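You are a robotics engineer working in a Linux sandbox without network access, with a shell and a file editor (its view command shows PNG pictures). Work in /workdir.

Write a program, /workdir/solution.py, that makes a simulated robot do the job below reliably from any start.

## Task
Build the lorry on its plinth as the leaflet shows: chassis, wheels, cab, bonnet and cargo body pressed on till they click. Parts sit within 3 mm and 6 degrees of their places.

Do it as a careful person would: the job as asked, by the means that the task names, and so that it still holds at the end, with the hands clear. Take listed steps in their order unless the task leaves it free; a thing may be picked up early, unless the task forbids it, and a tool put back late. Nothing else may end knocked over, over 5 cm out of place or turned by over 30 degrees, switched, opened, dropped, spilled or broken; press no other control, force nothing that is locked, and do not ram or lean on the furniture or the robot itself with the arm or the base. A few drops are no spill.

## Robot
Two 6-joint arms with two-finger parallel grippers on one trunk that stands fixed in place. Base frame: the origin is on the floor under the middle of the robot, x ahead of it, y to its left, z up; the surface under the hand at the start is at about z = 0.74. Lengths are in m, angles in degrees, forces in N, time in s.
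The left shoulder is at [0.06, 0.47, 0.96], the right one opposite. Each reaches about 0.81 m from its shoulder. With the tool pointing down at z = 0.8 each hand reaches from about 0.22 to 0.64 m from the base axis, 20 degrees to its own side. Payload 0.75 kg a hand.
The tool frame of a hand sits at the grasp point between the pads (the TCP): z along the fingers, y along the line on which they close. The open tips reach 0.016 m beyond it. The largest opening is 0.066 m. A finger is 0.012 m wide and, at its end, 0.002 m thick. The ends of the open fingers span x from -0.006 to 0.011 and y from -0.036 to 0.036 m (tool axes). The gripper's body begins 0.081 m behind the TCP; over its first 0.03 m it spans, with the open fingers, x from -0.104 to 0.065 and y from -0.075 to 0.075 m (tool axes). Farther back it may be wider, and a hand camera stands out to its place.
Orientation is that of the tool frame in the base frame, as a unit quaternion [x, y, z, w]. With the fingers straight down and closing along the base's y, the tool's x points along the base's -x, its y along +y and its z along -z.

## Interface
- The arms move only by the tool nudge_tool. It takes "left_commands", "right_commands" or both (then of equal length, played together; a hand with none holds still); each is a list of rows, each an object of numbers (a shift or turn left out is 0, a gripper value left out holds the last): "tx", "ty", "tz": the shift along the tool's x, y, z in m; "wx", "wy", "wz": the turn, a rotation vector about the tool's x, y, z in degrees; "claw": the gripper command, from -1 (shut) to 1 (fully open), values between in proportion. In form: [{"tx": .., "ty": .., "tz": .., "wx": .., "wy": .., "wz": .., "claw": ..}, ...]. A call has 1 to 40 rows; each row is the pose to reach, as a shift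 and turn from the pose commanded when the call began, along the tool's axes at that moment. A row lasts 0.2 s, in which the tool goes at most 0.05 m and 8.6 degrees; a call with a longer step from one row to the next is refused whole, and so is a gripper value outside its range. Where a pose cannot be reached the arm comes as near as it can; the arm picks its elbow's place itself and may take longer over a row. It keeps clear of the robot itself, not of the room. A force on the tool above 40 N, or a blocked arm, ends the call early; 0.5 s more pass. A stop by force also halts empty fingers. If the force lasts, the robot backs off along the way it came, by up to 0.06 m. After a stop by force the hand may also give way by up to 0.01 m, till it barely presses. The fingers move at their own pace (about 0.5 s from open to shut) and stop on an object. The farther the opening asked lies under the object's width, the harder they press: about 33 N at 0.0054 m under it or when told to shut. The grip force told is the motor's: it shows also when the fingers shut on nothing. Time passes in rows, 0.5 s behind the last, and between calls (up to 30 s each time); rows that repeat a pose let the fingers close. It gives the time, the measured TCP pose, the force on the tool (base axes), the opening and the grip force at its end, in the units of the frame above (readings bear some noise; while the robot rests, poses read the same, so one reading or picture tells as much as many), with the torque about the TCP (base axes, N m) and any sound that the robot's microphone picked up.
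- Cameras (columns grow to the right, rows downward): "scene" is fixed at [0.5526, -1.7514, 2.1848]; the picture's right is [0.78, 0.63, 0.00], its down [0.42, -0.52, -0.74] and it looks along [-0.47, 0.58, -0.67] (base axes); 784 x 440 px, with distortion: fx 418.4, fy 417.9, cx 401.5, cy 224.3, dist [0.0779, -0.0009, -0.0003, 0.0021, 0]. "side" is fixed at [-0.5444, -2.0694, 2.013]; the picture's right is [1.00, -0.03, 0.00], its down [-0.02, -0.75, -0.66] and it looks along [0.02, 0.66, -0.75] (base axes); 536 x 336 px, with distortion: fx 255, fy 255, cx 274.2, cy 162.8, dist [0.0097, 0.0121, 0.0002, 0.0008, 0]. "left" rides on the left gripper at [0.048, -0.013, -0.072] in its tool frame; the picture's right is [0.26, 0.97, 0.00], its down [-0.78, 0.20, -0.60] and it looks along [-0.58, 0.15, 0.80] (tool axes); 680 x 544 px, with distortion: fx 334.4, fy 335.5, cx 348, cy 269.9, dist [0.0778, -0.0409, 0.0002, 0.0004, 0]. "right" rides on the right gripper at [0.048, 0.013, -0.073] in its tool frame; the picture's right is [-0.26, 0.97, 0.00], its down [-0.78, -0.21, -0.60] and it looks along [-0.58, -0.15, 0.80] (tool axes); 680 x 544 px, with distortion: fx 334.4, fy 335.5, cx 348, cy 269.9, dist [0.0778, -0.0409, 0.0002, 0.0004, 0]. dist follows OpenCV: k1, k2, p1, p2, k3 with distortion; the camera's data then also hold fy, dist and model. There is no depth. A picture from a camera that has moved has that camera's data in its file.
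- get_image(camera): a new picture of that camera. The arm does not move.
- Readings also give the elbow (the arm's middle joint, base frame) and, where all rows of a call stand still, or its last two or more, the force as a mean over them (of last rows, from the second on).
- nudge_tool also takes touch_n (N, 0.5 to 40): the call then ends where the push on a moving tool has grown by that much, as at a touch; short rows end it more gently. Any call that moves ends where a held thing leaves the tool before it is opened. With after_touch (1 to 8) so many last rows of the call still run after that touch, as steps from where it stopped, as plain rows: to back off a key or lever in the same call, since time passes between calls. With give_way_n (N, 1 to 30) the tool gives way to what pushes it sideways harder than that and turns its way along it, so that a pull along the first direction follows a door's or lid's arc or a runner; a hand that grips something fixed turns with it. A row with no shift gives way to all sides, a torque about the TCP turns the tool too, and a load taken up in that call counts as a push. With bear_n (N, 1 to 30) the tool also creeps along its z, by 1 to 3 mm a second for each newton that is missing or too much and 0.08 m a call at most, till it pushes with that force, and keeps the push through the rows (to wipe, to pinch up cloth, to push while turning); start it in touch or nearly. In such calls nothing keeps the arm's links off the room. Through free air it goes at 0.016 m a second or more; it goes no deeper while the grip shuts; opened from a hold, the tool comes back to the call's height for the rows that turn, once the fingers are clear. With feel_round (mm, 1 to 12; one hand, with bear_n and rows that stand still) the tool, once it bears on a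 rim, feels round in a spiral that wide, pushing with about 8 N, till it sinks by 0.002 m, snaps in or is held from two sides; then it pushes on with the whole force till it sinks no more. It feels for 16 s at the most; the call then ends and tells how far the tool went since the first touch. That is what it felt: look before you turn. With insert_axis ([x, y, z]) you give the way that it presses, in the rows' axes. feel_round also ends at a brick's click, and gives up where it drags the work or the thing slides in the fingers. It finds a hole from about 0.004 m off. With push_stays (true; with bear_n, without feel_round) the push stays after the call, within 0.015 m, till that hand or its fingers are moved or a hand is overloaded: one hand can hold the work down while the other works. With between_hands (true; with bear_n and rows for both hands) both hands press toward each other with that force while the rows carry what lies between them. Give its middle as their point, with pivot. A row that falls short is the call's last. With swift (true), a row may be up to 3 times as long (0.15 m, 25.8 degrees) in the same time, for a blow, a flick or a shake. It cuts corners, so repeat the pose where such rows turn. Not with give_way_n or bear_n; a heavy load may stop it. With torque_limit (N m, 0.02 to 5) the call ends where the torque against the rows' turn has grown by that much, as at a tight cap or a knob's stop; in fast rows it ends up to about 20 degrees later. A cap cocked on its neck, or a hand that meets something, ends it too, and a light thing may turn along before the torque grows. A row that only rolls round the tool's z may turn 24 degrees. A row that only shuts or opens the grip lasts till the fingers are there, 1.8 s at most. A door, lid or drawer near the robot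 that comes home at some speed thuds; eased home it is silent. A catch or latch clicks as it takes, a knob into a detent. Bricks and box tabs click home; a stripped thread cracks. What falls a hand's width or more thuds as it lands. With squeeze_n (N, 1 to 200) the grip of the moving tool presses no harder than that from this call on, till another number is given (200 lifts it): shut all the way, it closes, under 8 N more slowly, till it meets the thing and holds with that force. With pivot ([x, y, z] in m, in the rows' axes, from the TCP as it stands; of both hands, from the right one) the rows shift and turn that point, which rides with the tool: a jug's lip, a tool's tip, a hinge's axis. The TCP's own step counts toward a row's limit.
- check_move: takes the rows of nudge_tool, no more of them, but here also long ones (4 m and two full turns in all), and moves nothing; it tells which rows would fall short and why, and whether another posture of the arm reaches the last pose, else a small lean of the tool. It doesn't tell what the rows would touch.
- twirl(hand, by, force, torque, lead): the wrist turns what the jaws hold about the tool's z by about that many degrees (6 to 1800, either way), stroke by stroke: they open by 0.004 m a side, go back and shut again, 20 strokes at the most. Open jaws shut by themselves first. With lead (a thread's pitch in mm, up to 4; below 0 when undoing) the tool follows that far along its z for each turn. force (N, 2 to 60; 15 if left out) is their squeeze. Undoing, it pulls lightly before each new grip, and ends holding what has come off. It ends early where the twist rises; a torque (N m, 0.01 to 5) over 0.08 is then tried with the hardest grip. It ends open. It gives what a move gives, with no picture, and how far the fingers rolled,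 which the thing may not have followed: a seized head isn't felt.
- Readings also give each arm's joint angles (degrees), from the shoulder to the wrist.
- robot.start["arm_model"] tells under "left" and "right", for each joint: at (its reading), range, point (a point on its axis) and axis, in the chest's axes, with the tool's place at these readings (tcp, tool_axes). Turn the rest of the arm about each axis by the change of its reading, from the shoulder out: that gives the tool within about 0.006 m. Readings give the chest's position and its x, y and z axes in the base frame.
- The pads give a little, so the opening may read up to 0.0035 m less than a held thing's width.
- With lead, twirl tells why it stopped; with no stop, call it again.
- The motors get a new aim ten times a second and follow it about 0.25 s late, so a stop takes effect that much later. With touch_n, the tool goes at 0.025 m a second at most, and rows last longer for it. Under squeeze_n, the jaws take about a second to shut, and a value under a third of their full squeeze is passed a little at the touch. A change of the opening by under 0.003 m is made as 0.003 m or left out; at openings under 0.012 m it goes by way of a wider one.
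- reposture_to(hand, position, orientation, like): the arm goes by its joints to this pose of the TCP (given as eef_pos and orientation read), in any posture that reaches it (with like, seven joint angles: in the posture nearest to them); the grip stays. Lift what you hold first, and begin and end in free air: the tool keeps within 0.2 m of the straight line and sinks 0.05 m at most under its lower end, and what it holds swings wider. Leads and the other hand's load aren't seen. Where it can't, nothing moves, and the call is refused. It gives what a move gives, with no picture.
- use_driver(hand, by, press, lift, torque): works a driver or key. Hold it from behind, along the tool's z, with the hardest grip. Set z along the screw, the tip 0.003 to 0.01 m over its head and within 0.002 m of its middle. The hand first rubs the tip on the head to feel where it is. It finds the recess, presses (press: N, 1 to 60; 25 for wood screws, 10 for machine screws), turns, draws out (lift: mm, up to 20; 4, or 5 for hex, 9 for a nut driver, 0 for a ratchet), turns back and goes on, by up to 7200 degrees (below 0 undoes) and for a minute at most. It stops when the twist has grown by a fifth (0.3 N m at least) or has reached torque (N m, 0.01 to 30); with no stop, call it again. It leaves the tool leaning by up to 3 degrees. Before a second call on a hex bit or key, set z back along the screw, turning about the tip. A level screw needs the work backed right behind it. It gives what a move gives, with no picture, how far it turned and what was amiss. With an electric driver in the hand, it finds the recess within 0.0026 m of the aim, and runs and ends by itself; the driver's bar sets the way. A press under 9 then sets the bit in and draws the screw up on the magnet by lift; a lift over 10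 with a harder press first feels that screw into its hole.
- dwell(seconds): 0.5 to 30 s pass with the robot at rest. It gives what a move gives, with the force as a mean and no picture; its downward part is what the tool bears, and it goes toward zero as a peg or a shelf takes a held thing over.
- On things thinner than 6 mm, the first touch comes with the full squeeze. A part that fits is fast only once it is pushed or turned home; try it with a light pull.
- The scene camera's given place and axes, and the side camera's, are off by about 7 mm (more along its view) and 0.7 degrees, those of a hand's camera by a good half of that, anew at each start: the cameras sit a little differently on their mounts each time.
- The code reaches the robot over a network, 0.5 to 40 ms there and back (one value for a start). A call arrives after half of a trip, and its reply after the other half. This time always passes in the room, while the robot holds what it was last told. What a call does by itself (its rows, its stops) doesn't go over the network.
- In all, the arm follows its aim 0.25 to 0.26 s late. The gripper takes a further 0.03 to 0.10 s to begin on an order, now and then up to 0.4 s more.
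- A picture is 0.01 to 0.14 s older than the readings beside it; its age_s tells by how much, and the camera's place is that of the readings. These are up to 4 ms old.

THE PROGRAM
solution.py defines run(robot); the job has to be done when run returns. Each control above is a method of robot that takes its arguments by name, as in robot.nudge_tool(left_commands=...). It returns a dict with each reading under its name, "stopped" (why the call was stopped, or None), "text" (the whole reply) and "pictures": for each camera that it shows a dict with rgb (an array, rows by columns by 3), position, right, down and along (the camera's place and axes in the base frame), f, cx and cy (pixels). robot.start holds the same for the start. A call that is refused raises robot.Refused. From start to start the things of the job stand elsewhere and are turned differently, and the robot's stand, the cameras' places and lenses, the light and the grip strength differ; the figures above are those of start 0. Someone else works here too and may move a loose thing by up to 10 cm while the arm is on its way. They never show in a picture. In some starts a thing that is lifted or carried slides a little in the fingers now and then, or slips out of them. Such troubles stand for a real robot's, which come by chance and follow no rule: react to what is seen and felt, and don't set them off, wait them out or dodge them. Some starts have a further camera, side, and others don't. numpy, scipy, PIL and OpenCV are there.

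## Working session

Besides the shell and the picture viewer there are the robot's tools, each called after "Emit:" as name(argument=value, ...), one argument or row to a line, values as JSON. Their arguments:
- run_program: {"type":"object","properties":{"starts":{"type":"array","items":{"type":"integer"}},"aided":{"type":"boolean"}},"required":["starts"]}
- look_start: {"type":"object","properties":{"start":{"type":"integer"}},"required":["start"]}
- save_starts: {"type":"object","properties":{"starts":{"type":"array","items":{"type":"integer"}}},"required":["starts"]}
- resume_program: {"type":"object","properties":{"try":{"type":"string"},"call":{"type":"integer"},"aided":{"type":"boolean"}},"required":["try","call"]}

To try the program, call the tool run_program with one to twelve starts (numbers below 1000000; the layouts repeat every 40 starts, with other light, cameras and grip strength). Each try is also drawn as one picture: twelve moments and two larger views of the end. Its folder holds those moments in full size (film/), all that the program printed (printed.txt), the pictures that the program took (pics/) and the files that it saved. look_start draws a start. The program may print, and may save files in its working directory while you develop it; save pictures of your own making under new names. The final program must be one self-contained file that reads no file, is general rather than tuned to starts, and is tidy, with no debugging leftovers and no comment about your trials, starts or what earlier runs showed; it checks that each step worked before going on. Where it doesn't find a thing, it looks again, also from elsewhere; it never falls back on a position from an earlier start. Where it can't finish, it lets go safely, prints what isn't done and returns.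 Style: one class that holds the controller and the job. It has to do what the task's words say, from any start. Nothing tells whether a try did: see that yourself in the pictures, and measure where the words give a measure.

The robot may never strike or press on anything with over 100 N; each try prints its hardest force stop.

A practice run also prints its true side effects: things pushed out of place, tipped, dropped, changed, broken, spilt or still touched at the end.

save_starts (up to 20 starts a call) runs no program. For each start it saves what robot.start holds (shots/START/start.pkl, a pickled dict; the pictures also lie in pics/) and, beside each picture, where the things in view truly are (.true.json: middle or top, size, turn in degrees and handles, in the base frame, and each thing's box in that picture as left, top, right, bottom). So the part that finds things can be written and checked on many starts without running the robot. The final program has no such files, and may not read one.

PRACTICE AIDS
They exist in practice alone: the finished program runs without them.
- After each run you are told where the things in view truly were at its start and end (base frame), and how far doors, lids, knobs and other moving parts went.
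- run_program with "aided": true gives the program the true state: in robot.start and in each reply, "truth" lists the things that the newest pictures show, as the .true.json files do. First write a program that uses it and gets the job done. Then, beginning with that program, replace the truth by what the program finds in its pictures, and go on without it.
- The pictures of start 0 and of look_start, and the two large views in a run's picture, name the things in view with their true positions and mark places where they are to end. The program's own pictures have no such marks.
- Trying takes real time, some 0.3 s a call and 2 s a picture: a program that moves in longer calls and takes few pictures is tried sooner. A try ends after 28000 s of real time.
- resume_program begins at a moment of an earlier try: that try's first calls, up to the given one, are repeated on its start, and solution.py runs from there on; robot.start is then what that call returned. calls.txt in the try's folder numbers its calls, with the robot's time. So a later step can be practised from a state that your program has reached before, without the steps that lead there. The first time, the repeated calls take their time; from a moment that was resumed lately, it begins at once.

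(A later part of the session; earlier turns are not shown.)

```bash
cd /workdir; cat src/f_find.py; sed -n 270,295p src/i_job.py
```

```text
    # ------------------------------------------------------------ finding things

    def match_slab(self, view, body, paint, around, radius):
        """The place near a point where a flat rectangular body covers the most of its colour in a view."""
        cell, half = 0.005, np.linalg.norm(body.form.high[:2]) + 0.005
        count, inner = 2 * int((half + radius) / cell) + 1, 2 * int(half / cell) + 1
        ground = (pixel_grid((0, 0), (count, count), 1) - count // 2) * cell + around[:2]
        points = apply(inverse(self.camera(view)), np.c_[ground, np.full(len(ground), TABLE + 0.01)])
        uv = pixels(view, points)
        seen = sample(view.tones, uv.reshape(count, count, 2)).reshape(-1, 3)
        hit = cast(self.scene(view)[0][:4], np.zeros(3), unit(points))
        chroma = np.linalg.norm((seen - view.cast - TONES[PAINTS.index(paint)])[:, 1:], axis=1)
        votes = np.clip((0.16 - chroma) * 20, -1, 1) * (usable(view, uv) & (hit.item < 0) & (points[:, 2] > 0.05))
        best = None
        for yaw in np.arange(-12, 13, 1.5):
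            local = np.abs((pixel_grid((0, 0), (inner, inner), 1) - inner // 2) * cell @ turn(Z, yaw)[:2, :2])
            beyond = (local - body.form.high[:2]).max(1)
            template = np.where(beyond < 0, 0.3 + (beyond > -0.025), -1.0 * (beyond < 0.02))
            scores = cv2.matchTemplate(np.float32(votes).reshape(count, -1), np.float32(template).reshape(inner, -1), cv2.TM_CCORR)
            _, score, _, at = cv2.minMaxLoc(scores)
            if best is None or score > best[0]:
                best = score, pose(np.r_[around[:2] + (np.array(at) - len(scores) // 2) * cell, TABLE], turn(Z, yaw))
        return best[1]

    def refit(self, views, schedule):
        """Calibrates the views' arms afresh on the mats and the plinth."""
        cameras = [self.camera(view) for view in views]
        for view, camera in zip(views, cameras):
            k = slice(view.arm.slot, view.arm.slot + 24)
            view.arm.calibration[:], self.covariance[k], self.covariance[:, k] = 0, 0, 0
            self.covariance[k, k] = np.diag(CALIBRATION ** 2)
            view.error = gap(self.tool(view.arm, view.q), camera @ inverse(view.arm.mount))
        for body in self.bodies:
            self.doubt(body, (40, 40, 0.1), (0.02, 0.02, 5))
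        self.adjust(views, schedule)

    def find_mat(self, arm):
        """Looks at an arm's mat from several sides, which also shows how far the arm's readings are off."""
        mat, views, mirror = self.add_body(arm.name + ' mat'), [], np.array([1, arm.side, 1])
        target = np.array([0.44, 0.06 + 0.28 * arm.side, TABLE])
        for offset, along, distance, turned in MAT_VIEWS:
            if not self.face(arm, target + offset * mirror, sights_along(along * mirror, distance), turned):
                raise RuntimeError('no place to look from')
            view, = self.look([arm])
            place = self.match_slab(view, mat, 'mat', target, 0.16 if not views else 0.07 if len(views) < 3 else 0.02)
            if not views:
                mat.T, mat.found = place, True
            tool = self.tool(arm, view.q)
            view.error = gap(tool, mat.T @ inverse(place) @ tool) * (len(views) < 3)
            views.append(view)
            if len(views) <= 3:
                self.refit(views, WIDEST_FIT)
            target = mat.T[:3, 3]
            for _, T in self.furniture if arm is self.left else ():
                T[:2, 3] = target[:2]
        self.refit(views, WIDE_FIT)
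        self.mats.append(mat)
        self.park(arm)
        return views

    def survey(self):
        """Finds the mats, the plinth and the parts."""
        self.bodies, self.mats, self.covariance = [], [], self.covariance[:48, :48]
        self.make_way(None)
        views = self.find_mat(self.left)
        self.mats[0].found = False
        views += self.find_mat(self.right)
        self.mats[0].found = True
        self.plinth = self.add_body('plinth')
        between = (self.mats[0].T + self.mats[1].T)[:3, 3] / 2
        self.plinth.T, self.plinth.found = self.match_slab(views[len(MAT_VIEWS) - 1], self.plinth, 'slate', between, 0.05), True
        self.refit(views, WIDEST_FIT)
        self.find_parts(views)
        for slab in self.mats + [self.plinth]:
            slab.home, slab.sure = slab.T, True

    def ground(self, places):
        """The height of the table, mat or plinth at each of many places."""
        height = np.full(len(places), TABLE)
        for slab in self.mats + [self.plinth]:
            over = (np.abs((places[:, :2] - slab.T[:2, 3]) @ slab.T[:2, :2]) < slab.form.high[:2]).all(1)
            height[over] = TABLE + slab.form.highs[0, 2]
        return height

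    def mask(self, view, body=None):
        """Notes where a view shows bare backdrop, or strikes one more body out of that."""
        rays = sight(view, pixel_grid((0, 0), view.size, 2))
        items, owners = self.scene(view)
        if body:
            view.open &= cast([item for item, owner in zip(items, owners) if owner is body], np.zeros(3), rays).item < 0
            return
        hit = cast(items + [(form, inverse(self.camera(view)) @ T) for form, T in self.furniture[1:]], np.zeros(3), rays)
        fixed = [self.table[0]] + [body.form for body in self.mats + [self.plinth]]
        view.open = np.isin(hit.item, [k for k, ((form, _), owner) in enumerate(zip(items, owners))
                                       if any(form is other for other in fixed) or getattr(owner, 'fitted', False)])
        view.backdrop = np.maximum(plausibility(view, hit.paint, 1.7) + 0.8, -2.6)

    def guesses(self, body, looks, places, askew):
        """The likeliest ways in which a part lies at one of the places, flat or askew on top of other things."""
        form, random, count = body.form, np.random.default_rng(0), 12000 * (1 + askew)
        turns, heights = map(np.array, zip(*form.rests))
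        leans = int(form.size < LARGE and not askew)

        def poses(g):
            """Rows of x, y, yaw, rest, whether it leans on a slab's edge, height and two tilts, as middles and turns."""
            rest, arm = g[:, 3].astype(int), 0.3 * form.size * g[:, 4:5]
            levels = np.array([self.ground(g[:, :2] + arm * way) for way in ((0, 1), (0, -1), (-1, 0), (1, 0))])
            tilts = (levels[::2] - levels[1::2]).T * 2 / form.size + g[:, 6:]
            turned = Rotation.from_rotvec(np.c_[tilts, np.zeros(len(g))]).as_matrix() @ about(Z, g[:, 2]) @ turns[rest]
            return np.c_[g[:, :2], levels.mean(0) + heights[rest] + np.abs(g[:, 5])], turned

        points = np.c_[places, self.ground(places) + 0.012 + 0.03 * askew]
        hints = [sample(cv2.blur(maps.max(0), (5, 5)), pixels(view, apply(inverse(camera), points))[:, None] / 2)
                 for view, maps, camera in looks]
        odds = np.mean(hints, 0).ravel() ** 2 + 1e-4
        spread = np.r_[form.size, form.size, 110, 0, 0, askew * np.array([0.08, 1.5, 1.5])]
        g = np.c_[places[random.choice(len(places), count, p=odds / odds.sum())], random.uniform(0, 360, count),
                  random.integers(0, len(turns), count), random.integers(0, 1 + leans, count),
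                  random.normal(size=(count, 3)) * askew * [0.05, 0.2, 0.2]]
        for detail, keep, jitter in SIFTINGS[:2] * askew + SIFTINGS + [(150, 5 + 3 * leans, 0)]:
            middles, turned = poses(g)
            merits = sum(support(*look, form, middles, turned, detail) for look in looks) * (1 + 0.12 * (g[:, 3] == 0))
            order = np.argsort(-merits)
            g = g[order[distinct(body.kind, form.size, middles[order], turned[order], keep)]]
            if jitter:
                g = np.vstack([g, np.c_[g[:, :4], leans - g[:, 4], g[:, 5:]]]
                              + [g + random.normal(size=g.shape) * spread * jitter for _ in range(30)])
        return [pose(middle, R) @ pose(-centre(form)) for middle, R in zip(*poses(g))]

    def rate(self, body, looks, T, askew):
        """Fits a part from a guessed pose, and rates the result by its colours and edges."""
        body.parent, body.T, body.found, large = None, T, True, body.form.size > LARGE
        self.doubt(body, *(((6, 6, 0.1), (0.05, 0.05, 6)) if large and not askew else ((4, 4, 2 + 2 * askew), (5, 5, 8))))
        self.adjust([look[0] for look in looks], WIDE_FIT if large or askew else FINE_FIT, only=body)
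        colours = sum(coverage(view, maps, body.form, inverse(camera) @ body.T) for view, maps, camera in looks) / 12
        rating = max(colours, 0) * min(body.score / 0.55, 1) + (body.score - 0.3) * body.seen
        return Record(rating=rating * (1 + 0.02 * body.T[2, 2] - 0.05 * askew), colours=colours, score=body.score,
                      seen=body.seen, T=body.T)

    def identify(self, body, views, places=None, poses=(), askew=False):
        """Finds how a part lies, at one of the places or near some poses; returns the ratings of all distinct ways."""
        form, looks = body.form, [(view, evidence(view, body.form), self.camera(view)) for view in views]
        fits = [self.rate(body, looks, T, askew) for T in poses]
        for loosely in range(1 + askew) if places is not None else ():
            fits += [self.rate(body, looks, T, loosely) for T in self.guesses(body, looks, places, loosely)]
        if places is not None:
            best = max(fits, key=lambda fit: fit.rating).T
            middle, variants = apply(best, centre(form)), best[:3, :3] @ QUARTER_TURNS
            restful = (variants[:, 2] @ np.array([R[2] for R, _ in form.rests]).T).max(1)
            variants = variants[restful >= min(0.85, restful.max() - 0.1)]
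            colours = sum(support(*look, form, np.tile(middle, (len(variants), 1)), variants) for look in looks)
            likely = [k for k in np.argsort(-colours) if colours[k] > 0.6 * colours.max() or variants[k, 2, 2] > 0.85]
            turns = np.concatenate([[best[:3, :3]], variants[likely]])
            for k in distinct(body.kind, form.size, np.zeros((len(turns), 3)), turns, 8)[1:]:
                fits.append(self.rate(body, looks, pose(middle, turns[k]) @ pose(-centre(form)), askew))
        fits.sort(key=lambda fit: -fit.rating)
        poses = np.array([fit.T @ pose(centre(form)) for fit in fits])
        body.T, body.score, body.seen = fits[0].T, fits[0].score, fits[0].seen
        self.doubt(body, (2, 2, 1.5), (3, 3, 4))
        return [fits[k] for k in distinct(body.kind, form.size, poses[:, :3, 3], poses[:, :3, :3], 4)]

    def places(self, around, radius):
        """Points on the table near a place."""
        grid = pixel_grid(around[:2] - radius, around[:2] + radius, 0.004)
        return grid[np.abs(grid[:, 0] - self.table[1][0, 3]) < 0.195]

    def judge(self, body, fits, margin):
        """Keeps a part as found if its best fit is good, and as sure if no other comes near."""
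        body.found = fits[0].score > 0.35 and fits[0].colours > 0
        body.sure = body.found and (len(fits) == 1 or fits[1].rating < margin * fits[0].rating)

    def find_parts(self, views):
        """Finds the parts of the leaflet's steps on and around the mats, the large ones first."""
        self.parts = [self.add_body(kind) for kind, *_ in STEPS]
        for view in views:
            self.mask(view)
        for index in FINDING_ORDER:
            body, side = self.parts[index], int(index in ON_RIGHT_MAT)
            mat, own = self.mats[side], [view for view in views if view.arm is self.arms[side]]
            if index in STANDS:
                place, angle = STANDS[index]
                fits = self.identify(body, own, poses=[mat.T @ pose(np.array(place) / 1000, turn(X, angle))])
            else:
                fits = self.identify(body, own, self.places(mat.T[:3, 3], 0.26))
            self.judge(body, fits, 0.88)
            body.sure &= body.kind != 'drum' or body.T[2, 2] > 0.9
            for view in views:
                self.mask(view, body)

    def free_arm(self, spot):
        """The nearer empty hand, opened, with the other one out of its way."""
        arm = self.left if spot[1] > 0 else self.right
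        arm = self.other(arm) if arm.held else arm
        self.park(self.other(arm))
        self.open_freely(arm, FULL_OPENING)
        return arm

    def look_round(self, spot, distance):
        """Views of a spot from three sides."""
        arm, views = self.free_arm(spot), []
        for along, turned in SPOT_VIEWS:
            if self.face(arm, spot, sights_along(np.array(along) * [1, arm.side, 1], distance), turned):
                views += self.observe([arm], WIDE_FIT)
                self.mask(views[-1])
        return views or self.fail('no place to look from')

    def check_ends(self, body, views):
        """Turns a drum's pose end for end unless its dark hole shows in the bottom rather than in the top."""
        arm, votes, circle = self.free_arm(self.middle(body)), 0, about(Z, np.arange(0, 360, 30)) @ X
        sights = [way for sign in (1, -1) for way in sights_along(sign * 0.9 * body.T[:3, 2] - Z, 0.15)]
        if abs(body.T[2, 2]) < 0.8 and self.face(arm, self.middle(body), sights):
            views = views + self.observe([arm])
        for view in views:
            T = inverse(self.camera(view)) @ body.T
            for level, sign in ((0, 1), (body.form.high[2], -1)):
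                points = apply(T, np.vstack([circle * 0.002, circle * 0.007]) + Z * level)
                facing, uv = sign * unit(points[0]) @ T[:3, 2], pixels(view, points)
                free = cast(self.scene(view)[0], np.zeros(3), unit(points)).t > np.linalg.norm(points, axis=1) - 0.002
                if facing > 0.25 and free.all() and usable(view, uv).all():
                    middle, rim = np.median(sample(view.tones, uv)[:, 0].reshape(2, -1), 1)
                    votes += sign * facing * (rim - middle - 0.12)
        self.note(f'ends {votes:.2f}')
        if votes < 0:
            body.T = body.T @ pose(Z * body.form.high[2], turn(X, 180))

    def locate(self, body):
        """Looks for a part where it was last, then all over the table, and makes sure of it from close by."""
        self.attach(body, None)
        last = np.r_[self.middle(body)[:2], TABLE + 0.02]
        for spot, radius in [(last, 0.14)] + [(slab.T[:3, 3], 0.28) for slab in self.mats + [self.plinth]]:
            nearby = 0.02
            if not body.found:
                views = self.look_round(spot, 0.2 + 0.7 * radius)
                fits = self.identify(body, views, self.places(spot, radius), [body.T], True)
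                self.judge(body, fits, 0)
                hint = max(fits, key=lambda fit: fit.colours)
                if not body.found and hint.colours > 1000 * body.form.size:
                    body.T, body.found, nearby = hint.T, True, 0.04
            if body.found:
                spot, body.hidden = self.middle(body), True
                try:
                    views = self.look_round(spot, 0.13 + 0.6 * body.form.size)
                finally:
                    body.hidden = False
                self.judge(body, self.identify(body, views, self.places(spot, nearby), [body.T], True), np.inf)
            if body.sure:
                return self.check_ends(body, views) if body.kind == 'drum' else None
        self.fail('the ' + body.kind + ' is nowhere to be seen')
        self.observe(eyes, FINE_FIT, [body])

    def set_down(self, arm, stop):
        body = arm.held

        def target(level):
            return pose(Z * level) @ stop @ inverse(body.T)

        self.travel(arm, self.joints(arm, target(0.015)))
        self.inspect([arm])
        self.check_grip(arm, [target(0)])
        self.settle(arm, target(0.004), 0.0015)
        self.creep(arm, target(0), apply(body.T, centre(body.form)), -Z, 0)
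        self.let_go([arm], None)
        body.sure = body.score > 0.4

    def set_aside(self, arm):
        """Puts the held part on the table, as nearly on one of its sides as the present grasp allows."""
        body, form = arm.held, arm.held.form
        turns = self.pokes @ body.T[:3, :3]
        ups = np.array([R[2] @ twin[:3, :3] for R, _ in form.rests for twin in form.grasps.twins])
        heights = -(turns[:, 2] @ (np.vstack(form.corners) - centre(form)).T).min(1)
        stops = np.array([pose(spot + np.outer(heights, Z), turns) @ pose(-centre(form)) for spot in self.free_spots(body)])
        costs = self.awkwardness(arm, stops @ inverse(body.T), Z * LIFT) - 60 * (turns[:, 2] @ ups.T).max(1) - turns[:, 2, 2]
        stops = stops.reshape(-1, 4, 4)[np.argsort(costs.ravel())[:min(np.isfinite(costs).sum(), 400)]]
        gaps = [self.room(arm, self.joints(arm, stops @ inverse(body.T) @ pose(-Z * back)), opening_for(arm.grip, 0.002),
```

```bash
cd /workdir; cat src/h_plan.py; sleep 200; cat /tmp/dry11.txt /tmp/dry3.txt
```

```text
    # ------------------------------------------------------------ choosing grasps

    def grasps(self, kind):
        """All tool poses, in a part's axes, that pinch it and touch it nowhere else."""
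        form, rows = self.forms[kind], []
        for point, axis, width, cost in PINCHES[kind]:
            along = X if axis is Z else -Z
            turns = about(axis, np.arange(0, 360, 7.5)) @ np.array([np.cross(axis, along), axis, along]).T
            turns = np.concatenate([turns, turns @ turn(Z, 180)])
            tools, width = pose(np.array(point) / 1000 - turns @ PINCH_POINT, turns), width / 1000
            for opening, back in ((width + 0.002, 0), (width + 0.009, 0), (width + 0.009, 0.012), (width + 0.009, 0.025)):
                points, radii = self.hand_balls(min(opening, FULL_OPENING))
                tools = tools[clearance([(form, np.eye(4))], tools, points - Z * back, radii / 2, 0.001) > 0]
            rows += [(T, width, cost) for T in tools]
        tools, widths, costs = map(np.array, zip(*rows))
        spins = np.arange(0, 360, 15 if kind in ROUND else 180 if kind in REVERSIBLE else 360)
        return Record(tools=tools, widths=widths, costs=costs, twins=pose(rotation=about(Z, spins)))

    def awkwardness(self, arm, tools, lift):
        """A cost for each of many grasping poses, from the joints' limits, the tool's slant and the table."""
        costs = np.full(tools.shape[:-2], np.inf)
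        wrist = tools[..., :3, 3] - tools[..., :3, 2] * HAND - [0.06, 0.47 * arm.side, 0.96]
        above = (tools[..., 2, 2] < 0.2) & (np.linalg.norm(wrist, axis=-1) < UPPER_ARM + FOREARM)
        above[above] = tools[above][:, 2, 3] + (tools[above][:, 2, :3] @ self.hand_corners.T).min(-1) > TABLE
        tools = tools[above]
        q = joints_for(arm.side, np.stack([tools, pose(lift) @ tools, tools @ pose(-Z * HOVER)])) - np.degrees(arm.calibration[:6])
        margins = np.minimum(q - JOINT_LOW, JOINT_HIGH - q).min(0)
        strain = (np.exp(-np.maximum(margins, 0) / [8, 8, 18, 15, 10, 10]) * [1, 1, 2, 1, 1.5, 1]).sum(-1)
        costs[above] = np.where(margins.min(-1) > 0, strain + 2 * (1 + tools[:, 2, 2]), np.inf)
        return costs

    def ratings(self, arm, body, T, lift, play):
        """For each grasp of a part posed at T: its cost, and the like-looking turn of the part that it needs."""
        grasps, items = body.form.grasps, self.obstacles([body])
        tools = T @ grasps.twins @ grasps.tools[:, None]
        costs, checked = self.awkwardness(arm, tools, lift), np.zeros(tools.shape[:2], bool)
        rows = np.arange(len(costs))
        for _ in range(6):
            twin = costs.argmin(1)
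            due = np.isfinite(costs[rows, twin]) & ~checked[rows, twin]
            for width in set(grasps.widths[due]):
                k = np.flatnonzero(due & (grasps.widths == width))
                at = tools[k, twin[k]]
                way = np.stack([at, pose(lift / 3) @ at] + [at @ pose(-Z * back) for back in (0.015, 0.03, HOVER)], 1)
                gaps = self.room(arm, self.joints(arm, way.reshape(-1, 4, 4)), opening_for(width, play), items, 0.006)
                gaps = gaps.reshape(len(k), -1).min(1)
                costs[k, twin[k]] += np.where(gaps > 0, 3 * (1 - gaps / 0.006) ** 2, np.inf)
                checked[k, twin[k]] = True
        costs[~checked] = np.inf
        return Record(costs=costs.min(1), twins=grasps.twins[costs.argmin(1)])

    def grasp(self, body, arm, k, start, end, cost):
        """One of a part's grasps, with the like-looking turns in which the part is taken up and put down."""
        grasps = body.form.grasps
        return Record(arm=arm, tool=grasps.tools[k], width=grasps.widths[k], start=start, end=end, cost=cost,
                      stop=None, onward=None)

    def best_grasp(self, body, starts, ends):
        """The cheapest grasp of either arm, given both arms' ratings at the start and at the end."""
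        totals = np.array([start.costs + end.costs for start, end in zip(starts, ends)])
        totals += body.form.grasps.costs + body.shunned
        a, k = np.unravel_index(totals.argmin(), totals.shape)
        return self.grasp(body, self.arms[a], k, starts[a].twins[k], ends[a].twins[k], totals[a, k])

    def both_ratings(self, body, T, lift, play):
        return [self.ratings(arm, body, T, lift, play) for arm in self.arms]

    def free_spots(self, body):
        """A few level places, well within an arm's reach, with room to set a part down."""
        grid, radius = pixel_grid((0.28, -0.56), (0.6, 0.6), 0.02), body.form.size / 2
        levels = np.array([self.ground(grid + way * radius * 0.8) for way in unit(pixel_grid((-1, -1), (2, 2), 1))])
        points = np.c_[grid, levels[0] + 0.017]
        others = [(other.form, self.where(other)) for other in self.parts if other.found and other is not body]
        stands = [(self.forms[arm.name + ' stands'], mat.T) for arm, mat in zip(self.arms, self.mats)]
        gaps = clearance(others + stands, pose(points), np.zeros((1, 3)), radius, 0.05)
        inside = np.abs(grid[:, 0] - self.table[1][0, 3]) < 0.17 - radius
        good = (np.ptp(levels, axis=0) == 0) & (levels[0] < TABLE + 0.01) & (gaps > 0.004) & inside
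        spots, reaches = [], [np.linalg.norm(grid - [0.06, 0.47 * arm.side], axis=1) for arm in self.arms]
        for stretch in (np.maximum(*reaches) * 3, *np.abs(np.subtract(reaches, 0.4))):
            worth = np.where(good, gaps - 0.25 * stretch, -np.inf)
            for _ in range(3):
                if np.isfinite(worth.max()):
                    spots.append(points[worth.argmax()] - Z * 0.017)
                    worth[np.linalg.norm(grid - spots[-1][:2], axis=1) < 0.06] = -np.inf
        return spots

    def stops(self, body):
        """Poses in which a part can be set down on the table."""
        form, poses = body.form, []
        for R, height in form.rests:
            turns = about(Z, np.arange(0, 360, 360 if body.kind in ROUND and abs(R[2, 2]) > 0.9 else 15)) @ R
            poses += [T for spot in self.free_spots(body) for T in pose(spot + Z * height, turns) @ pose(-centre(form))]
        if not poses:
            raise RuntimeError('no room on the table')
        return np.array(poses)

    def crowding(self, first, width, seconds, widths):
        """A cost for each of many grasps of a second hand, from how near it comes to a first one on the same part."""
        items, gaps = self.fingers(first, width + 0.003) + [(self.forms['hand'], first)], np.zeros(len(seconds))
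        for other in set(widths):
            k = np.flatnonzero((widths == other) & (seconds[:, :3, 2] @ first[:3, 2] < 0.4))
            gaps[k] = clearance(items, seconds[k], *self.hand_balls(other + 0.003), 0.008)
        return np.where(gaps > 0.002, 4 * (1 - gaps / 0.008) ** 2, np.inf)

    def meeting(self, body, giver, first, second):
        """The cost and the giver's pose of the best place in the air where a part passes from one grasp to another."""
        taker, across, items = self.other(giver), inverse(first) @ second, self.obstacles([body])
        tools, costs = giver.offers
        costs = costs + self.awkwardness(taker, tools @ across, 0 * Z)
        costs += 1.5 * (np.abs(tools[:, 1, 3] - self.plinth.T[1, 3]) < 0.1)
        order = np.argsort(costs)[:min(np.isfinite(costs).sum(), 200)]
        if not len(order):
            return np.inf, None
        tools, load = tools[order], Record(T=inverse(first), form=body.form)
        gaps = [self.room(arm, self.joints(arm, T @ pose(-Z * back)), 0.04, items, 0.025, held)
                for arm, T, held in ((giver, tools, load), (taker, tools @ across, None)) for back in (0, HOVER)]
        costs = np.where(np.min(gaps, 0) > 0.02, costs[order], np.inf)
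        return costs.min(), tools[costs.argmin()]

    def relay(self, body, starts, ends):
        """The cheapest way to a part's goal on which it passes from hand to hand, once or twice."""
        grasps = body.form.grasps
        own, twins = grasps.costs + body.shunned, grasps.twins[::1 + 2 * (body.kind in ROUND)]
        firsts, lasts = (np.array([rating.costs + own for rating in both]) for both in (starts, ends))
        ks = np.unique(np.concatenate([shortlist(grasps.tools, costs, 22) for costs in [*firsts, *lasts]]
                                      + [shortlist(grasps.tools, own + 3 * self.random.random(len(own)), 30)]))
        seconds, widths = (twins @ grasps.tools[ks, None]).reshape(-1, 4, 4), np.repeat(grasps.widths[ks], len(twins))
        links = np.array([self.crowding(grasps.tools[k], grasps.widths[k], seconds, widths) for k in ks])
        links = np.array([links.reshape(len(ks), len(ks), -1) + HANDOVER_COST] * 2)
        firsts, lasts, checked, best = firsts[:, ks], lasts[:, ks], set(), Record(cost=np.inf)
        for _ in range(24):
            passes, chains = links.min(3), []
            for a in (0, 1):
                once = firsts[a, :, None] + passes[a]
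                for totals in (once + lasts[1 - a], (once + own[ks])[..., None] + passes[1 - a] + lasts[a]):
                    chains.append((totals.min(), a, np.unravel_index(totals.argmin(), totals.shape)))
            cost, a, chain = min(chains)
            if cost >= best.cost:
                break
            hops = [((a + n) % 2, i, j, links[(a + n) % 2, i, j].argmin())
                    for n, (i, j) in enumerate(zip(chain, chain[1:]))]
            for b, i, j, t in set(hops) - checked:
                extra = self.meeting(body, self.arms[b], grasps.tools[ks[i]], twins[t] @ grasps.tools[ks[j]])[0]
                extra = max(extra - EASY_MEETING, 0)
                links[b, i, j, t] += extra
                cost += extra
                checked.add((b, i, j, t))
            if cost < best.cost:
                best = last = self.grasp(body, self.arms[a], ks[chain[0]], starts[a].twins[ks[chain[0]]], None, cost)
                for b, _, j, t in hops:
                    last.onward = self.grasp(body, self.arms[1 - b], ks[j], twins[t], ends[1 - b].twins[ks[j]], 0)
                    last = last.onward
        return best

    def plan(self, body, starts, ends):
        """The grasp that takes a part to its goal: directly, by way of the other hand, or by way of the table."""
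        grasps, best = body.form.grasps, self.best_grasp(body, starts, ends)
        if best.cost > REGRASP_COST:
            best = min(best, self.relay(body, starts, ends), key=lambda grasp: grasp.cost)
        if best.cost < REGRASP_COST:
            return best
        stops, tools = self.stops(body), grasps.twins[::1 + 2 * (body.kind in ROUND)] @ grasps.tools[:, None]
        at = [np.array([self.awkwardness(arm, stop @ tools, Z * LIFT).min(1) for stop in stops]) + grasps.costs
              for arm in self.arms]
        first, second = (np.min([(a + rating.costs).min(1) for a, rating in zip(at, both)], 0) for both in (starts, ends))
        detour = 40 - 10 * stops[:, 2, 2]
        totals = first + np.minimum(second, detour)
        for k in np.argsort(totals)[:10]:
            if totals[k] + REGRASP_COST / 2 >= best.cost:
                break
            drops, picks = (self.both_ratings(body, stops[k], Z * LIFT, play) for play in (DROP_PLAY, PICK_PLAY))
            option = self.best_grasp(body, starts, drops)
            option.cost += min(self.best_grasp(body, picks, ends).cost, detour[k]) + REGRASP_COST / 2
            if option.cost < best.cost:
                best, best.stop = option, stops[k]
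        return best

    def fingertip_pose(self, arm, point, normal, carried=(), shift=np.eye(4)):
        """The cost and the pose of the best way to put the shut fingertips to a surface that then moves by a shift."""
        corners = TIP_CORNERS @ np.swapaxes(self.pokes, 1, 2)
        weights = np.exp(((corners @ normal).min(1, keepdims=True) - corners @ normal) / 0.0005)
        tools = pose(point - np.einsum('nk,nki->ni', weights, corners) / weights.sum(1)[:, None], self.pokes)
        costs = np.maximum(*[self.awkwardness(arm, T @ tools, Z * LIFT) for T in (np.eye(4), shift)])
        costs += 1.5 * (1 + tools[:, :3, 2] @ normal)
        order = np.argsort(costs)[:min(np.isfinite(costs).sum(), 300)]
        if not len(order):
            return np.inf, None
        tools, costs = tools[order], costs[order]
        checks = [(pose(normal * 0.004), self.obstacles(), 0.004), (np.eye(4), self.limbs(self.other(arm)), 0.04),
                  (pose(normal * 0.006 + Z * 0.015), self.obstacles(), 0.006),
                  (pose(normal * 0.006 + Z * LIFT), self.obstacles(), 0.006)]
        if carried:
            checks += [(step(gap(np.eye(4), shift) * share), self.obstacles(carried), 0.003) for share in (0.3, 0.6, 1)]
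        for T, items, limit in checks:
            gaps = self.room(arm, self.joints(arm, T @ tools), 0.0, items, limit)
            costs += np.where(gaps > 0.3 * limit, 3 * (1 - gaps / limit) ** 2, np.inf)
        return costs.min(), tools[costs.argmin()]
    6 survey: shove right mat [-60.    0.4   0. ] [0. 0. 0.]
   30 survey: slid [-8.5 -3.5 -0. ] [ 0.   0.  -0.6]
   46 0 chassis: plan left 1.4 regrasp False hands 0 [-11.9  -0.   27.7] [176.5   0.   35.1]
   75 1 wheel: tow left 1.3 [-76.5  -2.6  -0.1] [-0.  -0.   1.9]
   99 1 wheel: slid [-9.3 -1.7  0.1] [ 0.   0.  -0.3]
  102 1 wheel: found [-9.3 -1.7  0.1] [ 0.   0.  -0.3]
  102 1 wheel: plan left 0.4 regrasp False hands 0 [11.4 -0.   5.1] [-135.3   -0.   118.7]
  161 2 wheel: plan left 0.7 regrasp False hands 0 [-10.7   0.    6.6] [  0. 105.   0.]
  217 3 wheel: plan right 1.1 regrasp False hands 0 [-8.6  0.   9.1] [  0. 120.   0.]
  278 4 wheel: plan right 1.6 regrasp False hands 0 [ 9.7 -0.   7.9] [-149.7   -0.   100. ]
  347 5 radiator: plan left 0.2 regrasp False hands 0 [-0.   5.1 41.4] [ 123.4 -123.4    8.1]
  380 6 engine: plan left 0.3 regrasp False hands 0 [ 3.6  0.  27. ] [  0. 180.   0.]
  416 7 cab: tow left 0.6 [-43.8  21.5  -0.1] [-0.  -0.   0.3]
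  436 7 cab: slid [-6.9  2.3  0.1] [ 0.   0.  -0.1]
  439 7 cab: found [-6.9  2.3  0.1] [ 0.   0.  -0.1]
  439 7 cab: plan left 2.3 regrasp False hands 0 [-3.3 44.5 41.5] [  0.  157.5   0. ]
  494 8 bonnet: plan left 0.2 regrasp False hands 0 [ 7.6  0.  47. ] [  0. 180.   0.]
  535 9 steering: plan left 1.7 regrasp False hands 0 [-5.1 -0.  46.9] [179.6   0.   11.8]
  577 10 seat: plan left 8.7 regrasp False hands 1 [ 0.  12.4  9. ] [ 63.7  63.7 -72.7]
  653 11 seat: plan left 8.4 regrasp True hands 0 [11.1  0.  50. ] [  0. 180.   0.]
  685 11 seat: plan left 4.5 regrasp False hands 0 [-5.5 -0.  44.9] [166.3   0.   68.9]
  725 12 windscreen: plan right 2.0 regrasp False hands 0 [ 0.  -9.1 37.6] [-110.4 -110.4  -29.6]
  761 13 roof: plan right 6.3 regrasp False hands 0 [  0.  -27.9  16.2] [-114.9 -114.9  -22.9]
  792 14 tank: plan left 6.6 regrasp True hands 0 [-1.3  0.  33.5] [  0.  157.5   0. ]
  821 14 tank: plan left 2.3 regrasp False hands 0 [ 9.6  0.  31.7] [  -0. -165.   -0.]
  852 15 cargo: plan right 5.5 regrasp False hands 1 [ 7.3 48.2 39.2] [-161.4   -0.    79.6]
  951 16 drum: plan right 6.7 regrasp True hands 0 [ 0.4  0.  42.5] [  0. 165.   0.]
  976 16 drum: plan left 2.6 regrasp False hands 0 [ 2.9 -0.  42.2] [-173.9   -0.    46.6]
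    6 0 chassis: plan left 0.3 regrasp False hands 0 [-9.1 -0.  29.4] [179.6   0.   11.8]
   36 1 wheel: plan left 1.7 regrasp False hands 0 [-12.    0.    3.6] [ 0. 90.  0.]
  106 2 wheel: plan left 0.6 regrasp False hands 0 [-12.4  -0.   -2. ] [135.3   0.  118.7]
  173 3 wheel: plan right 1.4 regrasp False hands 0 [-10.7   0.    6.6] [  0. 105.   0.]
  244 4 wheel: plan right 0.9 regrasp False hands 0 [-12.5  -0.   -0.4] [142.8   0.  109.6]
  313 5 radiator: plan left 1.0 regrasp False hands 0 [-0.   6.6 40.7] [ 119.3 -119.3   15.7]
  344 6 engine: plan left 0.4 regrasp False hands 0 [ 5.1  0.  26.4] [  -0.  -172.5   -0. ]
  381 7 cab: tow left 0.3 [26.5  4.1  0. ] [-0.  -0.   2.1]
  398 7 cab: slid [ 7.1  6.2 -0. ] [0.  0.  0.5]
  402 7 cab: found [ 7.1  6.2 -0. ] [0.  0.  0.5]
  402 7 cab: plan left 0.3 regrasp False hands 0 [ 0.  -2.  47.4] [123.4 123.4  -8.1]
  430 8 bonnet: plan left 0.5 regrasp False hands 0 [ 9.1  0.  46.4] [  -0.  -172.5   -0. ]
  477 9 steering: plan left 1.2 regrasp False hands 0 [-3.6 -0.  47.5] [180.   0.   0.]
  514 10 seat: plan left 8.3 regrasp True hands 0 [ 2.4 -0.  49.4] [179.6   0.   11.8]
  544 10 seat: plan left 4.5 regrasp False hands 0 [-5.5 -0.  44.9] [166.3   0.   68.9]
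  570 11 seat: plan left 5.5 regrasp False hands 0 [-5.5 -0.  44.9] [166.3   0.   68.9]
  616 12 windscreen: plan right 0.6 regrasp False hands 0 [ 0.  -6.6 39.7] [-119.3 -119.3  -15.7]
  653 13 roof: plan right 4.2 regrasp False hands 0 [ 0.  -6.6 17.2] [-119.3 -119.3  -15.7]
  683 14 tank: plan left 4.1 regrasp False hands 0 [ 1.3 -0.  33.5] [-176.5   -0.    35.1]
  723 15 cargo: plan left 0.7 regrasp False hands 0 [-6.6 48.2 39.7] [178.5   0.   23.5]
  778 16 drum: plan left 2.6 regrasp False hands 0 [ 4.4 -0.  41.7] [-170.4   -0.    57.9]
  807 17 drum: plan right 2.5 regrasp False hands 0 [ 0.4  0.  42.5] [  0. 165.   0.]
```

```bash
cd /workdir; sleep 60; tail -n 8 /tmp/dry11.txt /tmp/dry3.txt
```

```text
==> /tmp/dry11.txt <==
 1106 19 tailgate: plan right 5.8 regrasp False hands 1 [-0.  -4.4 30.7] [-105.7  105.7   35.9]
 1176 end: push back left [[-1.5, -1.6, -1.4], [inf, inf, inf]] [136.5 -19.9   0. ] [ 0.  -0.  -1.8]
 1207 end: slid [6.3 4.  0. ] [-0.   0.   0.3]
 1210 end: found [6.3 4.  0. ] [-0.   0.   0.3]
 1210 end: shove right mat [68.4  3.8  0. ] [-0.  -0.   0.6]
 1249 end: slid [-5.5 -1.3 -0. ] [ 0.   0.  -0.5]
The lorry is built.
START 11 cpu 269 sim 1270 calls 660

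==> /tmp/dry3.txt <==
  723 15 cargo: plan left 0.7 regrasp False hands 0 [-6.6 48.2 39.7] [178.5   0.   23.5]
  778 16 drum: plan left 2.6 regrasp False hands 0 [ 4.4 -0.  41.7] [-170.4   -0.    57.9]
  807 17 drum: plan right 2.5 regrasp False hands 0 [ 0.4  0.  42.5] [  0. 165.   0.]
  849 18 wheel: plan right 5.9 regrasp True hands 0 [-5.1 -0.  11.4] [179.6   0.   11.8]
  875 18 wheel: plan left 1.7 regrasp False hands 0 [-0.4 -0.  12.5] [-178.5   -0.    23.5]
  912 19 tailgate: plan right 5.5 regrasp False hands 1 [ 0.  -7.9 28.7] [-114.9 -114.9  -22.9]
The lorry is built.
START 3 cpu 234 sim 991 calls 552
```

Emit:
run_program(
  starts=[11,3,13,0,27,2],
  aided=true,
)

```text
start 11: the program ran to its end; ended at 3526 s after 2344 calls; force stops 0; side effects: none; picture: runs/027_start11/film.png
truly, at the start (base frame, m): slate plinth middle [0.555, 0.055, 0.768], turned -92.0 degrees; lorry engine middle [0.438, 0.317, 0.765], turned -90.0 degrees; lorry radiator middle [0.457, 0.413, 0.77], turned 175.0 degrees; lorry seat middle [0.447, 0.517, 0.753], turned -100.0 degrees; lorry seat middle [0.589, 0.505, 0.762], turned 176.0 degrees; steering column middle [0.59, 0.288, 0.767], turned 18.0 degrees; lorry windscreen middle [0.7, -0.253, 0.767], turned -90.0 degrees; cab roof middle [0.666, -0.113, 0.756], turned -104.0 degrees; lorry fuel tank middle [0.682, 0.443, 0.763], turned -90.0 degrees; oil drum middle [0.59, -0.111, 0.769], turned -90.0 degrees; oil drum middle [0.554, -0.199, 0.769], turned 127.0 degrees; tailgate middle [0.658, -0.253, 0.761], turned -90.0 degrees; lorry chassis middle [0.558, 0.217, 0.764], turned -90.0 degrees; lorry cab middle [0.678, 0.335, 0.787], turned -90.0 degrees; lorry bonnet middle [0.527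, 0.351, 0.773], turned -90.0 degrees; cargo body middle [0.43, -0.128, 0.772], turned 101.0 degrees
truly, at the end (base frame, m): slate plinth middle [0.42, 0.08, 0.768], turned -92.0 degrees; lorry radiator middle [0.288, 0.084, 0.82], turned -92.0 degrees; lorry windscreen middle [0.363, 0.082, 0.852], turned -92.0 degrees; cab roof middle [0.389, 0.081, 0.879], turned -92.0 degrees; lorry fuel tank middle [0.431, 0.079, 0.813], turned 88.0 degrees; oil drum middle [0.471, 0.1, 0.835], turned 164.0 degrees; oil drum middle [0.487, -0.215, 0.769], turned 129.0 degrees; tailgate middle [0.593, -0.265, 0.761], turned -88.0 degrees; lorry chassis middle [0.418, 0.08, 0.79], turned -92.0 degrees; lorry cab middle [0.389, 0.081, 0.839], turned -92.0 degrees; lorry bonnet middle [0.323, 0.083, 0.817], turned -92.0 degrees; cargo body middle [0.505, 0.077, 0.822], turned -92.0 degrees; lorry wheel middle [0.321, 0.124, 0.781], turned -2.0 degrees; lorry wheel middle [0.506, 0.118, 0.781], turned 178.0 degrees; lorry wheel middle [0.318, 0.042, 0.781], turned 178.0 degrees; lorry wheel middle [0.503, 0.036, 0.781], turned -2.0 degrees
e "solution.py", line 2226, in attempt
    self.setback(setback)
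    ~~~~~~~~~~~~^^^^^^^^^
  File "solution.py", line 2313, in setback
    if s.setbacks >= LIMIT: raise SystemError('too many setbacks')
                            ^^^^^^^^^^^^^^^^^^^^^^^^^^^^^^^^^^^^^^
SystemError: too many setbacks

start 3: the program ran to its end; ended at 2361 s after 1634 calls; force stops 0; side effects: none; picture: runs/027_start3/film.png
truly, at the start (base frame, m): slate plinth middle [0.362, 0.045, 0.768], turned -89.0 degrees; lorry engine middle [0.433, 0.502, 0.763], turned -167.0 degrees; lorry radiator middle [0.265, 0.483, 0.77], turned -7.0 degrees; lorry seat middle [0.443, 0.436, 0.77], turned 100.0 degrees; lorry seat middle [0.392, 0.429, 0.77], turned 152.0 degrees; steering column middle [0.391, 0.288, 0.767], turned 71.0 degrees; lorry windscreen middle [0.5, -0.253, 0.767], turned -90.0 degrees; cab roof middle [0.478, -0.131, 0.756], turned -90.0 degrees; lorry fuel tank middle [0.482, 0.443, 0.763], turned -90.0 degrees; oil drum middle [0.402, -0.144, 0.769], turned 48.0 degrees; oil drum middle [0.42, -0.303, 0.769], turned -130.0 degrees; tailgate middle [0.458, -0.253, 0.761], turned -90.0 degrees; lorry chassis middle [0.365, 0.188, 0.764], turned 91.0 degrees; lorry cab middle [0.478, 0.335, 0.787], turned -90.0 degrees; lorry bonnet middle [0.327, 0.351, 0.773], turned -90.0 degrees; cargo body middle [0.272, -0.108, 0.772], turned -91.0 degrees
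truly, at the end (base frame, m): slate plinth middle [0.387, 0.057, 0.768], turned -87.0 degrees; lorry engine middle [0.291, 0.053, 0.815], turned -87.0 degrees; lorry radiator middle [0.255, 0.051, 0.82], turned -88.0 degrees; lorry seat middle [0.369, 0.035, 0.829], turned -87.0 degrees; lorry seat middle [0.367, 0.077, 0.829], turned -88.0 degrees; lorry windscreen middle [0.33, 0.054, 0.851], turned -88.0 degrees; cab roof middle [0.356, 0.056, 0.878], turned -88.0 degrees; lorry fuel tank middle [0.398, 0.057, 0.813], turned 93.0 degrees; oil drum middle [0.436, 0.081, 0.835], turned -10.0 degrees; oil drum middle [0.438, 0.037, 0.835], turned 133.0 degrees; tailgate middle [0.526, 0.063, 0.827], turned -87.0 degrees; lorry chassis middle [0.385, 0.057, 0.79], turned -87.0 degrees; lorry cab middle [0.356, 0.055, 0.838], turned -88.0 degrees; lorry bonnet middle [0.29, 0.052, 0.817], turned -88.0 degrees; cargo body middle [0.472, 0.061, 0.822], turned -87.0 degrees; lorry wheel middle [0.285, 0.093, 0.781], turned 3.0 degrees
The lorry is built.

start 13: the program ran to its end; ended at 1398 s after 504 calls; force stops 0; side effects: lorry wheel on the floor; picture: runs/027_start13/film.png
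truly, at the start (base frame, m): slate plinth middle [0.465, 0.045, 0.768], turned -90.0 degrees; lorry engine middle [0.338, 0.317, 0.765], turned -90.0 degrees; lorry radiator middle [0.353, 0.36, 0.77], turned 20.0 degrees; lorry seat middle [0.41, 0.531, 0.752], turned -1.0 degrees; lorry seat middle [0.508, 0.52, 0.752], turned -19.0 degrees; steering column middle [0.487, 0.321, 0.767], turned -177.0 degrees; lorry windscreen middle [0.592, -0.256, 0.767], turned -90.0 degrees; cab roof middle [0.57, -0.134, 0.756], turned -90.0 degrees; lorry fuel tank middle [0.616, 0.453, 0.763], turned 176.0 degrees; oil drum middle [0.511, -0.083, 0.769], turned -176.0 degrees; oil drum middle [0.526, -0.365, 0.769], turned -85.0 degrees; tailgate middle [0.55, -0.256, 0.761], turned -90.0 degrees; lorry chassis middle [0.458, 0.217, 0.764], turned -90.0 degrees; lorry cab middle [0.572, 0.328, 0.778], turned 16.0 degrees; lorry bonnet middle [0.427, 0.351, 0.773], turned -90.0 degrees; cargo body middle [0.393, -0.121, 0.772], turned -132.0 degrees
truly, at the end (base frame, m): slate plinth middle [0.465, 0.045, 0.768], turned -90.0 degrees; lorry engine middle [0.338, 0.317, 0.765], turned -90.0 degrees; lorry radiator middle [0.353, 0.36, 0.77], turned 20.0 degrees; lorry seat middle [0.41, 0.531, 0.752], turned -1.0 degrees; lorry windscreen middle [0.592, -0.256, 0.767], turned -90.0 degrees; cab roof middle [0.57, -0.134, 0.756], turned -90.0 degrees; lorry fuel tank middle [0.616, 0.453, 0.763], turned 176.0 degrees; oil drum middle [0.511, -0.083, 0.769], turned -176.0 degrees; oil drum middle [0.526, -0.365, 0.769], turned -85.0 degrees; tailgate middle [0.55, -0.256, 0.761], turned -90.0 degrees; lorry chassis middle [0.463, 0.045, 0.79], turned -90.0 degrees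; lorry cab middle [0.572, 0.328, 0.778], turned 16.0 degrees; lorry bonnet middle [0.427, 0.351, 0.773], turned -90.0 degrees; cargo body middle [0.393, -0.121, 0.772], turned -132.0 degrees; lorry wheel middle [-0.027, 0.4, 0.009], turned 123.0 degrees; lorry wheel middle [0.432, 0.453, 0.775], turned 105.0 degrees
e "solution.py", line 2226, in attempt
    self.setback(setback)
    ~~~~~~~~~~~~^^^^^^^^^
  File "solution.py", line 2313, in setback
    if s.setbacks >= LIMIT: raise SystemError('too many setbacks')
                            ^^^^^^^^^^^^^^^^^^^^^^^^^^^^^^^^^^^^^^
SystemError: too many setbacks

start 0: the program ran to its end; ended at 2811 s after 1985 calls; force stops 0; side effects: none; picture: runs/027_start0/film.png
truly, at the start (base frame, m): slate plinth middle [0.505, 0.102, 0.768], turned -92.0 degrees; lorry engine middle [0.388, 0.367, 0.765], turned -90.0 degrees; lorry radiator middle [0.382, 0.437, 0.77], turned -90.0 degrees; lorry seat middle [0.558, 0.507, 0.77], turned -90.0 degrees; lorry seat middle [0.558, 0.445, 0.77], turned -90.0 degrees; steering column middle [0.471, 0.552, 0.759], turned -15.0 degrees; lorry windscreen middle [0.635, -0.176, 0.767], turned -85.0 degrees; cab roof middle [0.602, -0.057, 0.756], turned -85.0 degrees; lorry fuel tank middle [0.632, 0.493, 0.763], turned -90.0 degrees; oil drum middle [0.504, -0.059, 0.769], turned -134.0 degrees; oil drum middle [0.339, -0.225, 0.769], turned -103.0 degrees; tailgate middle [0.593, -0.18, 0.761], turned -85.0 degrees; lorry chassis middle [0.508, 0.267, 0.764], turned -90.0 degrees; lorry cab middle [0.628, 0.385, 0.787], turned -90.0 degrees; lorry bonnet middle [0.477, 0.401, 0.773], turned -90.0 degrees; cargo body middle [0.397, -0.078, 0.772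], turned -85.0 degrees
truly, at the end (base frame, m): slate plinth middle [0.508, 0.108, 0.768], turned -92.0 degrees; lorry radiator middle [0.376, 0.111, 0.82], turned 88.0 degrees; lorry windscreen middle [0.451, 0.11, 0.851], turned -92.0 degrees; cab roof middle [0.477, 0.109, 0.878], turned -92.0 degrees; lorry fuel tank middle [0.519, 0.108, 0.813], turned 88.0 degrees; oil drum middle [0.558, 0.128, 0.835], turned 121.0 degrees; oil drum middle [0.557, 0.084, 0.835], turned -175.0 degrees; lorry chassis middle [0.506, 0.108, 0.79], turned -92.0 degrees; lorry cab middle [0.477, 0.109, 0.838], turned -92.0 degrees; lorry bonnet middle [0.411, 0.11, 0.817], turned -92.0 degrees; cargo body middle [0.593, 0.105, 0.822], turned -91.0 degrees; lorry wheel middle [0.407, 0.069, 0.781], turned 178.0 degrees; lorry wheel middle [0.592, 0.064, 0.781], turned -2.0 degrees; lorry wheel middle [0.612, 0.105, 0.825], turned -75.0 degrees; chassis parts board middle [0.51, 0.375, 0.753], turned -90.0 degrees; hut roof middle [0.618, -0.645, 0.772], turned -90.0 degrees
The lorry is built.

start 27: the program ran to its end; ended at 543 s after 282 calls; force stops 0; side effects: lorry chassis is still touched; picture: runs/027_start27/film.png
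truly, at the start (base frame, m): slate plinth middle [0.453, 0.029, 0.768], turned -88.0 degrees; lorry engine middle [0.338, 0.317, 0.765], turned -90.0 degrees; lorry radiator middle [0.332, 0.387, 0.77], turned -90.0 degrees; lorry seat middle [0.498, 0.483, 0.77], turned 70.0 degrees; lorry seat middle [0.525, 0.416, 0.77], turned 173.0 degrees; steering column middle [0.396, 0.511, 0.749], turned -161.0 degrees; lorry windscreen middle [0.6, -0.253, 0.767], turned -90.0 degrees; cab roof middle [0.57, -0.119, 0.756], turned 176.0 degrees; lorry fuel tank middle [0.582, 0.443, 0.763], turned -90.0 degrees; oil drum middle [0.473, -0.09, 0.769], turned 28.0 degrees; oil drum middle [0.322, -0.243, 0.769], turned 40.0 degrees; tailgate middle [0.558, -0.253, 0.761], turned -90.0 degrees; lorry chassis middle [0.458, 0.217, 0.764], turned -90.0 degrees; lorry cab middle [0.58, 0.326, 0.778], turned 72.0 degrees; lorry bonnet middle [0.427, 0.351, 0.773], turned -90.0 degrees; cargo body middle [0.372, -0.133, 0.772], turned -90.0 degrees
truly, at the end (base frame, m): slate plinth middle [0.392, 0.026, 0.768], turned -88.0 degrees; lorry engine middle [0.338, 0.317, 0.765], turned -90.0 degrees; lorry radiator middle [0.332, 0.387, 0.77], turned -90.0 degrees; lorry seat middle [0.498, 0.483, 0.77], turned 70.0 degrees; lorry seat middle [0.525, 0.416, 0.77], turned 173.0 degrees; lorry windscreen middle [0.6, -0.253, 0.767], turned -90.0 degrees; cab roof middle [0.57, -0.119, 0.756], turned 176.0 degrees; oil drum middle [0.473, -0.09, 0.769], turned 28.0 degrees; oil drum middle [0.322, -0.243, 0.769], turned 40.0 degrees; tailgate middle [0.558, -0.253, 0.761], turned -90.0 degrees; lorry chassis middle [0.316, 0.468, 1.017], turned -91.0 degrees; lorry cab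 middle [0.58, 0.326, 0.778], turned 72.0 degrees; lorry bonnet middle [0.427, 0.351, 0.773], turned -90.0 degrees; cargo body middle [0.372, -0.133, 0.772], turned -90.0 degrees; lorry wheel middle [0.342, 0.453, 0.775], turned 119.0 degrees; lorry wheel middle [0.432, 0.453, 0.775], turned 120.0 degrees
e "solution.py", line 2226, in attempt
    self.setback(setback)
    ~~~~~~~~~~~~^^^^^^^^^
  File "solution.py", line 2313, in setback
    if s.setbacks >= LIMIT: raise SystemError('too many setbacks')
                            ^^^^^^^^^^^^^^^^^^^^^^^^^^^^^^^^^^^^^^
SystemError: too many setbacks

start 2: the program ran to its end; ended at 2703 s after 1907 calls; force stops 0; side effects: none; picture: runs/027_start2/film.png
truly, at the start (base frame, m): slate plinth middle [0.404, 0.054, 0.768], turned -92.0 degrees; lorry engine middle [0.288, 0.317, 0.765], turned -90.0 degrees; lorry radiator middle [0.371, 0.517, 0.746], turned 175.0 degrees; lorry seat middle [0.458, 0.457, 0.77], turned -90.0 degrees; lorry seat middle [0.458, 0.395, 0.77], turned -90.0 degrees; steering column middle [0.458, 0.323, 0.767], turned -90.0 degrees; lorry windscreen middle [0.544, -0.242, 0.767], turned -86.0 degrees; cab roof middle [0.514, -0.122, 0.756], turned -86.0 degrees; lorry fuel tank middle [0.532, 0.443, 0.763], turned -90.0 degrees; oil drum middle [0.407, -0.075, 0.769], turned -87.0 degrees; tailgate middle [0.502, -0.245, 0.761], turned -86.0 degrees; lorry chassis middle [0.408, 0.217, 0.764], turned -90.0 degrees; lorry cab middle [0.528, 0.335, 0.787], turned -90.0 degrees; lorry bonnet middle [0.377, 0.351, 0.773], turned -90.0 degrees; cargo body middle [0.298, -0.13, 0.772], turned -5.0 degrees; lorry wheel middle [0.292, 0.453, 0.774], turned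 150.0 degrees
truly, at the end (base frame, m): slate plinth middle [0.407, 0.074, 0.768], turned -92.0 degrees; lorry radiator middle [0.275, 0.078, 0.82], turned 88.0 degrees; lorry seat middle [0.388, 0.095, 0.829], turned -93.0 degrees; lorry windscreen middle [0.35, 0.076, 0.851], turned -93.0 degrees; cab roof middle [0.375, 0.075, 0.878], turned -93.0 degrees; lorry fuel tank middle [0.417, 0.073, 0.813], turned 88.0 degrees; oil drum middle [0.457, 0.094, 0.835], turned -58.0 degrees; oil drum middle [0.456, 0.05, 0.835], turned -83.0 degrees; tailgate middle [0.546, 0.069, 0.827], turned -92.0 degrees; lorry chassis middle [0.405, 0.074, 0.79], turned -92.0 degrees; lorry cab middle [0.376, 0.075, 0.838], turned -93.0 degrees; lorry bonnet middle [0.31, 0.077, 0.817], turned -92.0 degrees; cargo body middle [0.492, 0.071, 0.822], turned -92.0 degrees; lorry wheel middle [0.308, 0.118, 0.781], turned -2.0 degrees; lorry wheel middle [0.493, 0.112, 0.781], turned 178.0 degrees; lorry wheel middle [0.305, 0.036, 0.781], turned 178.0 degrees
The lorry is built.
```

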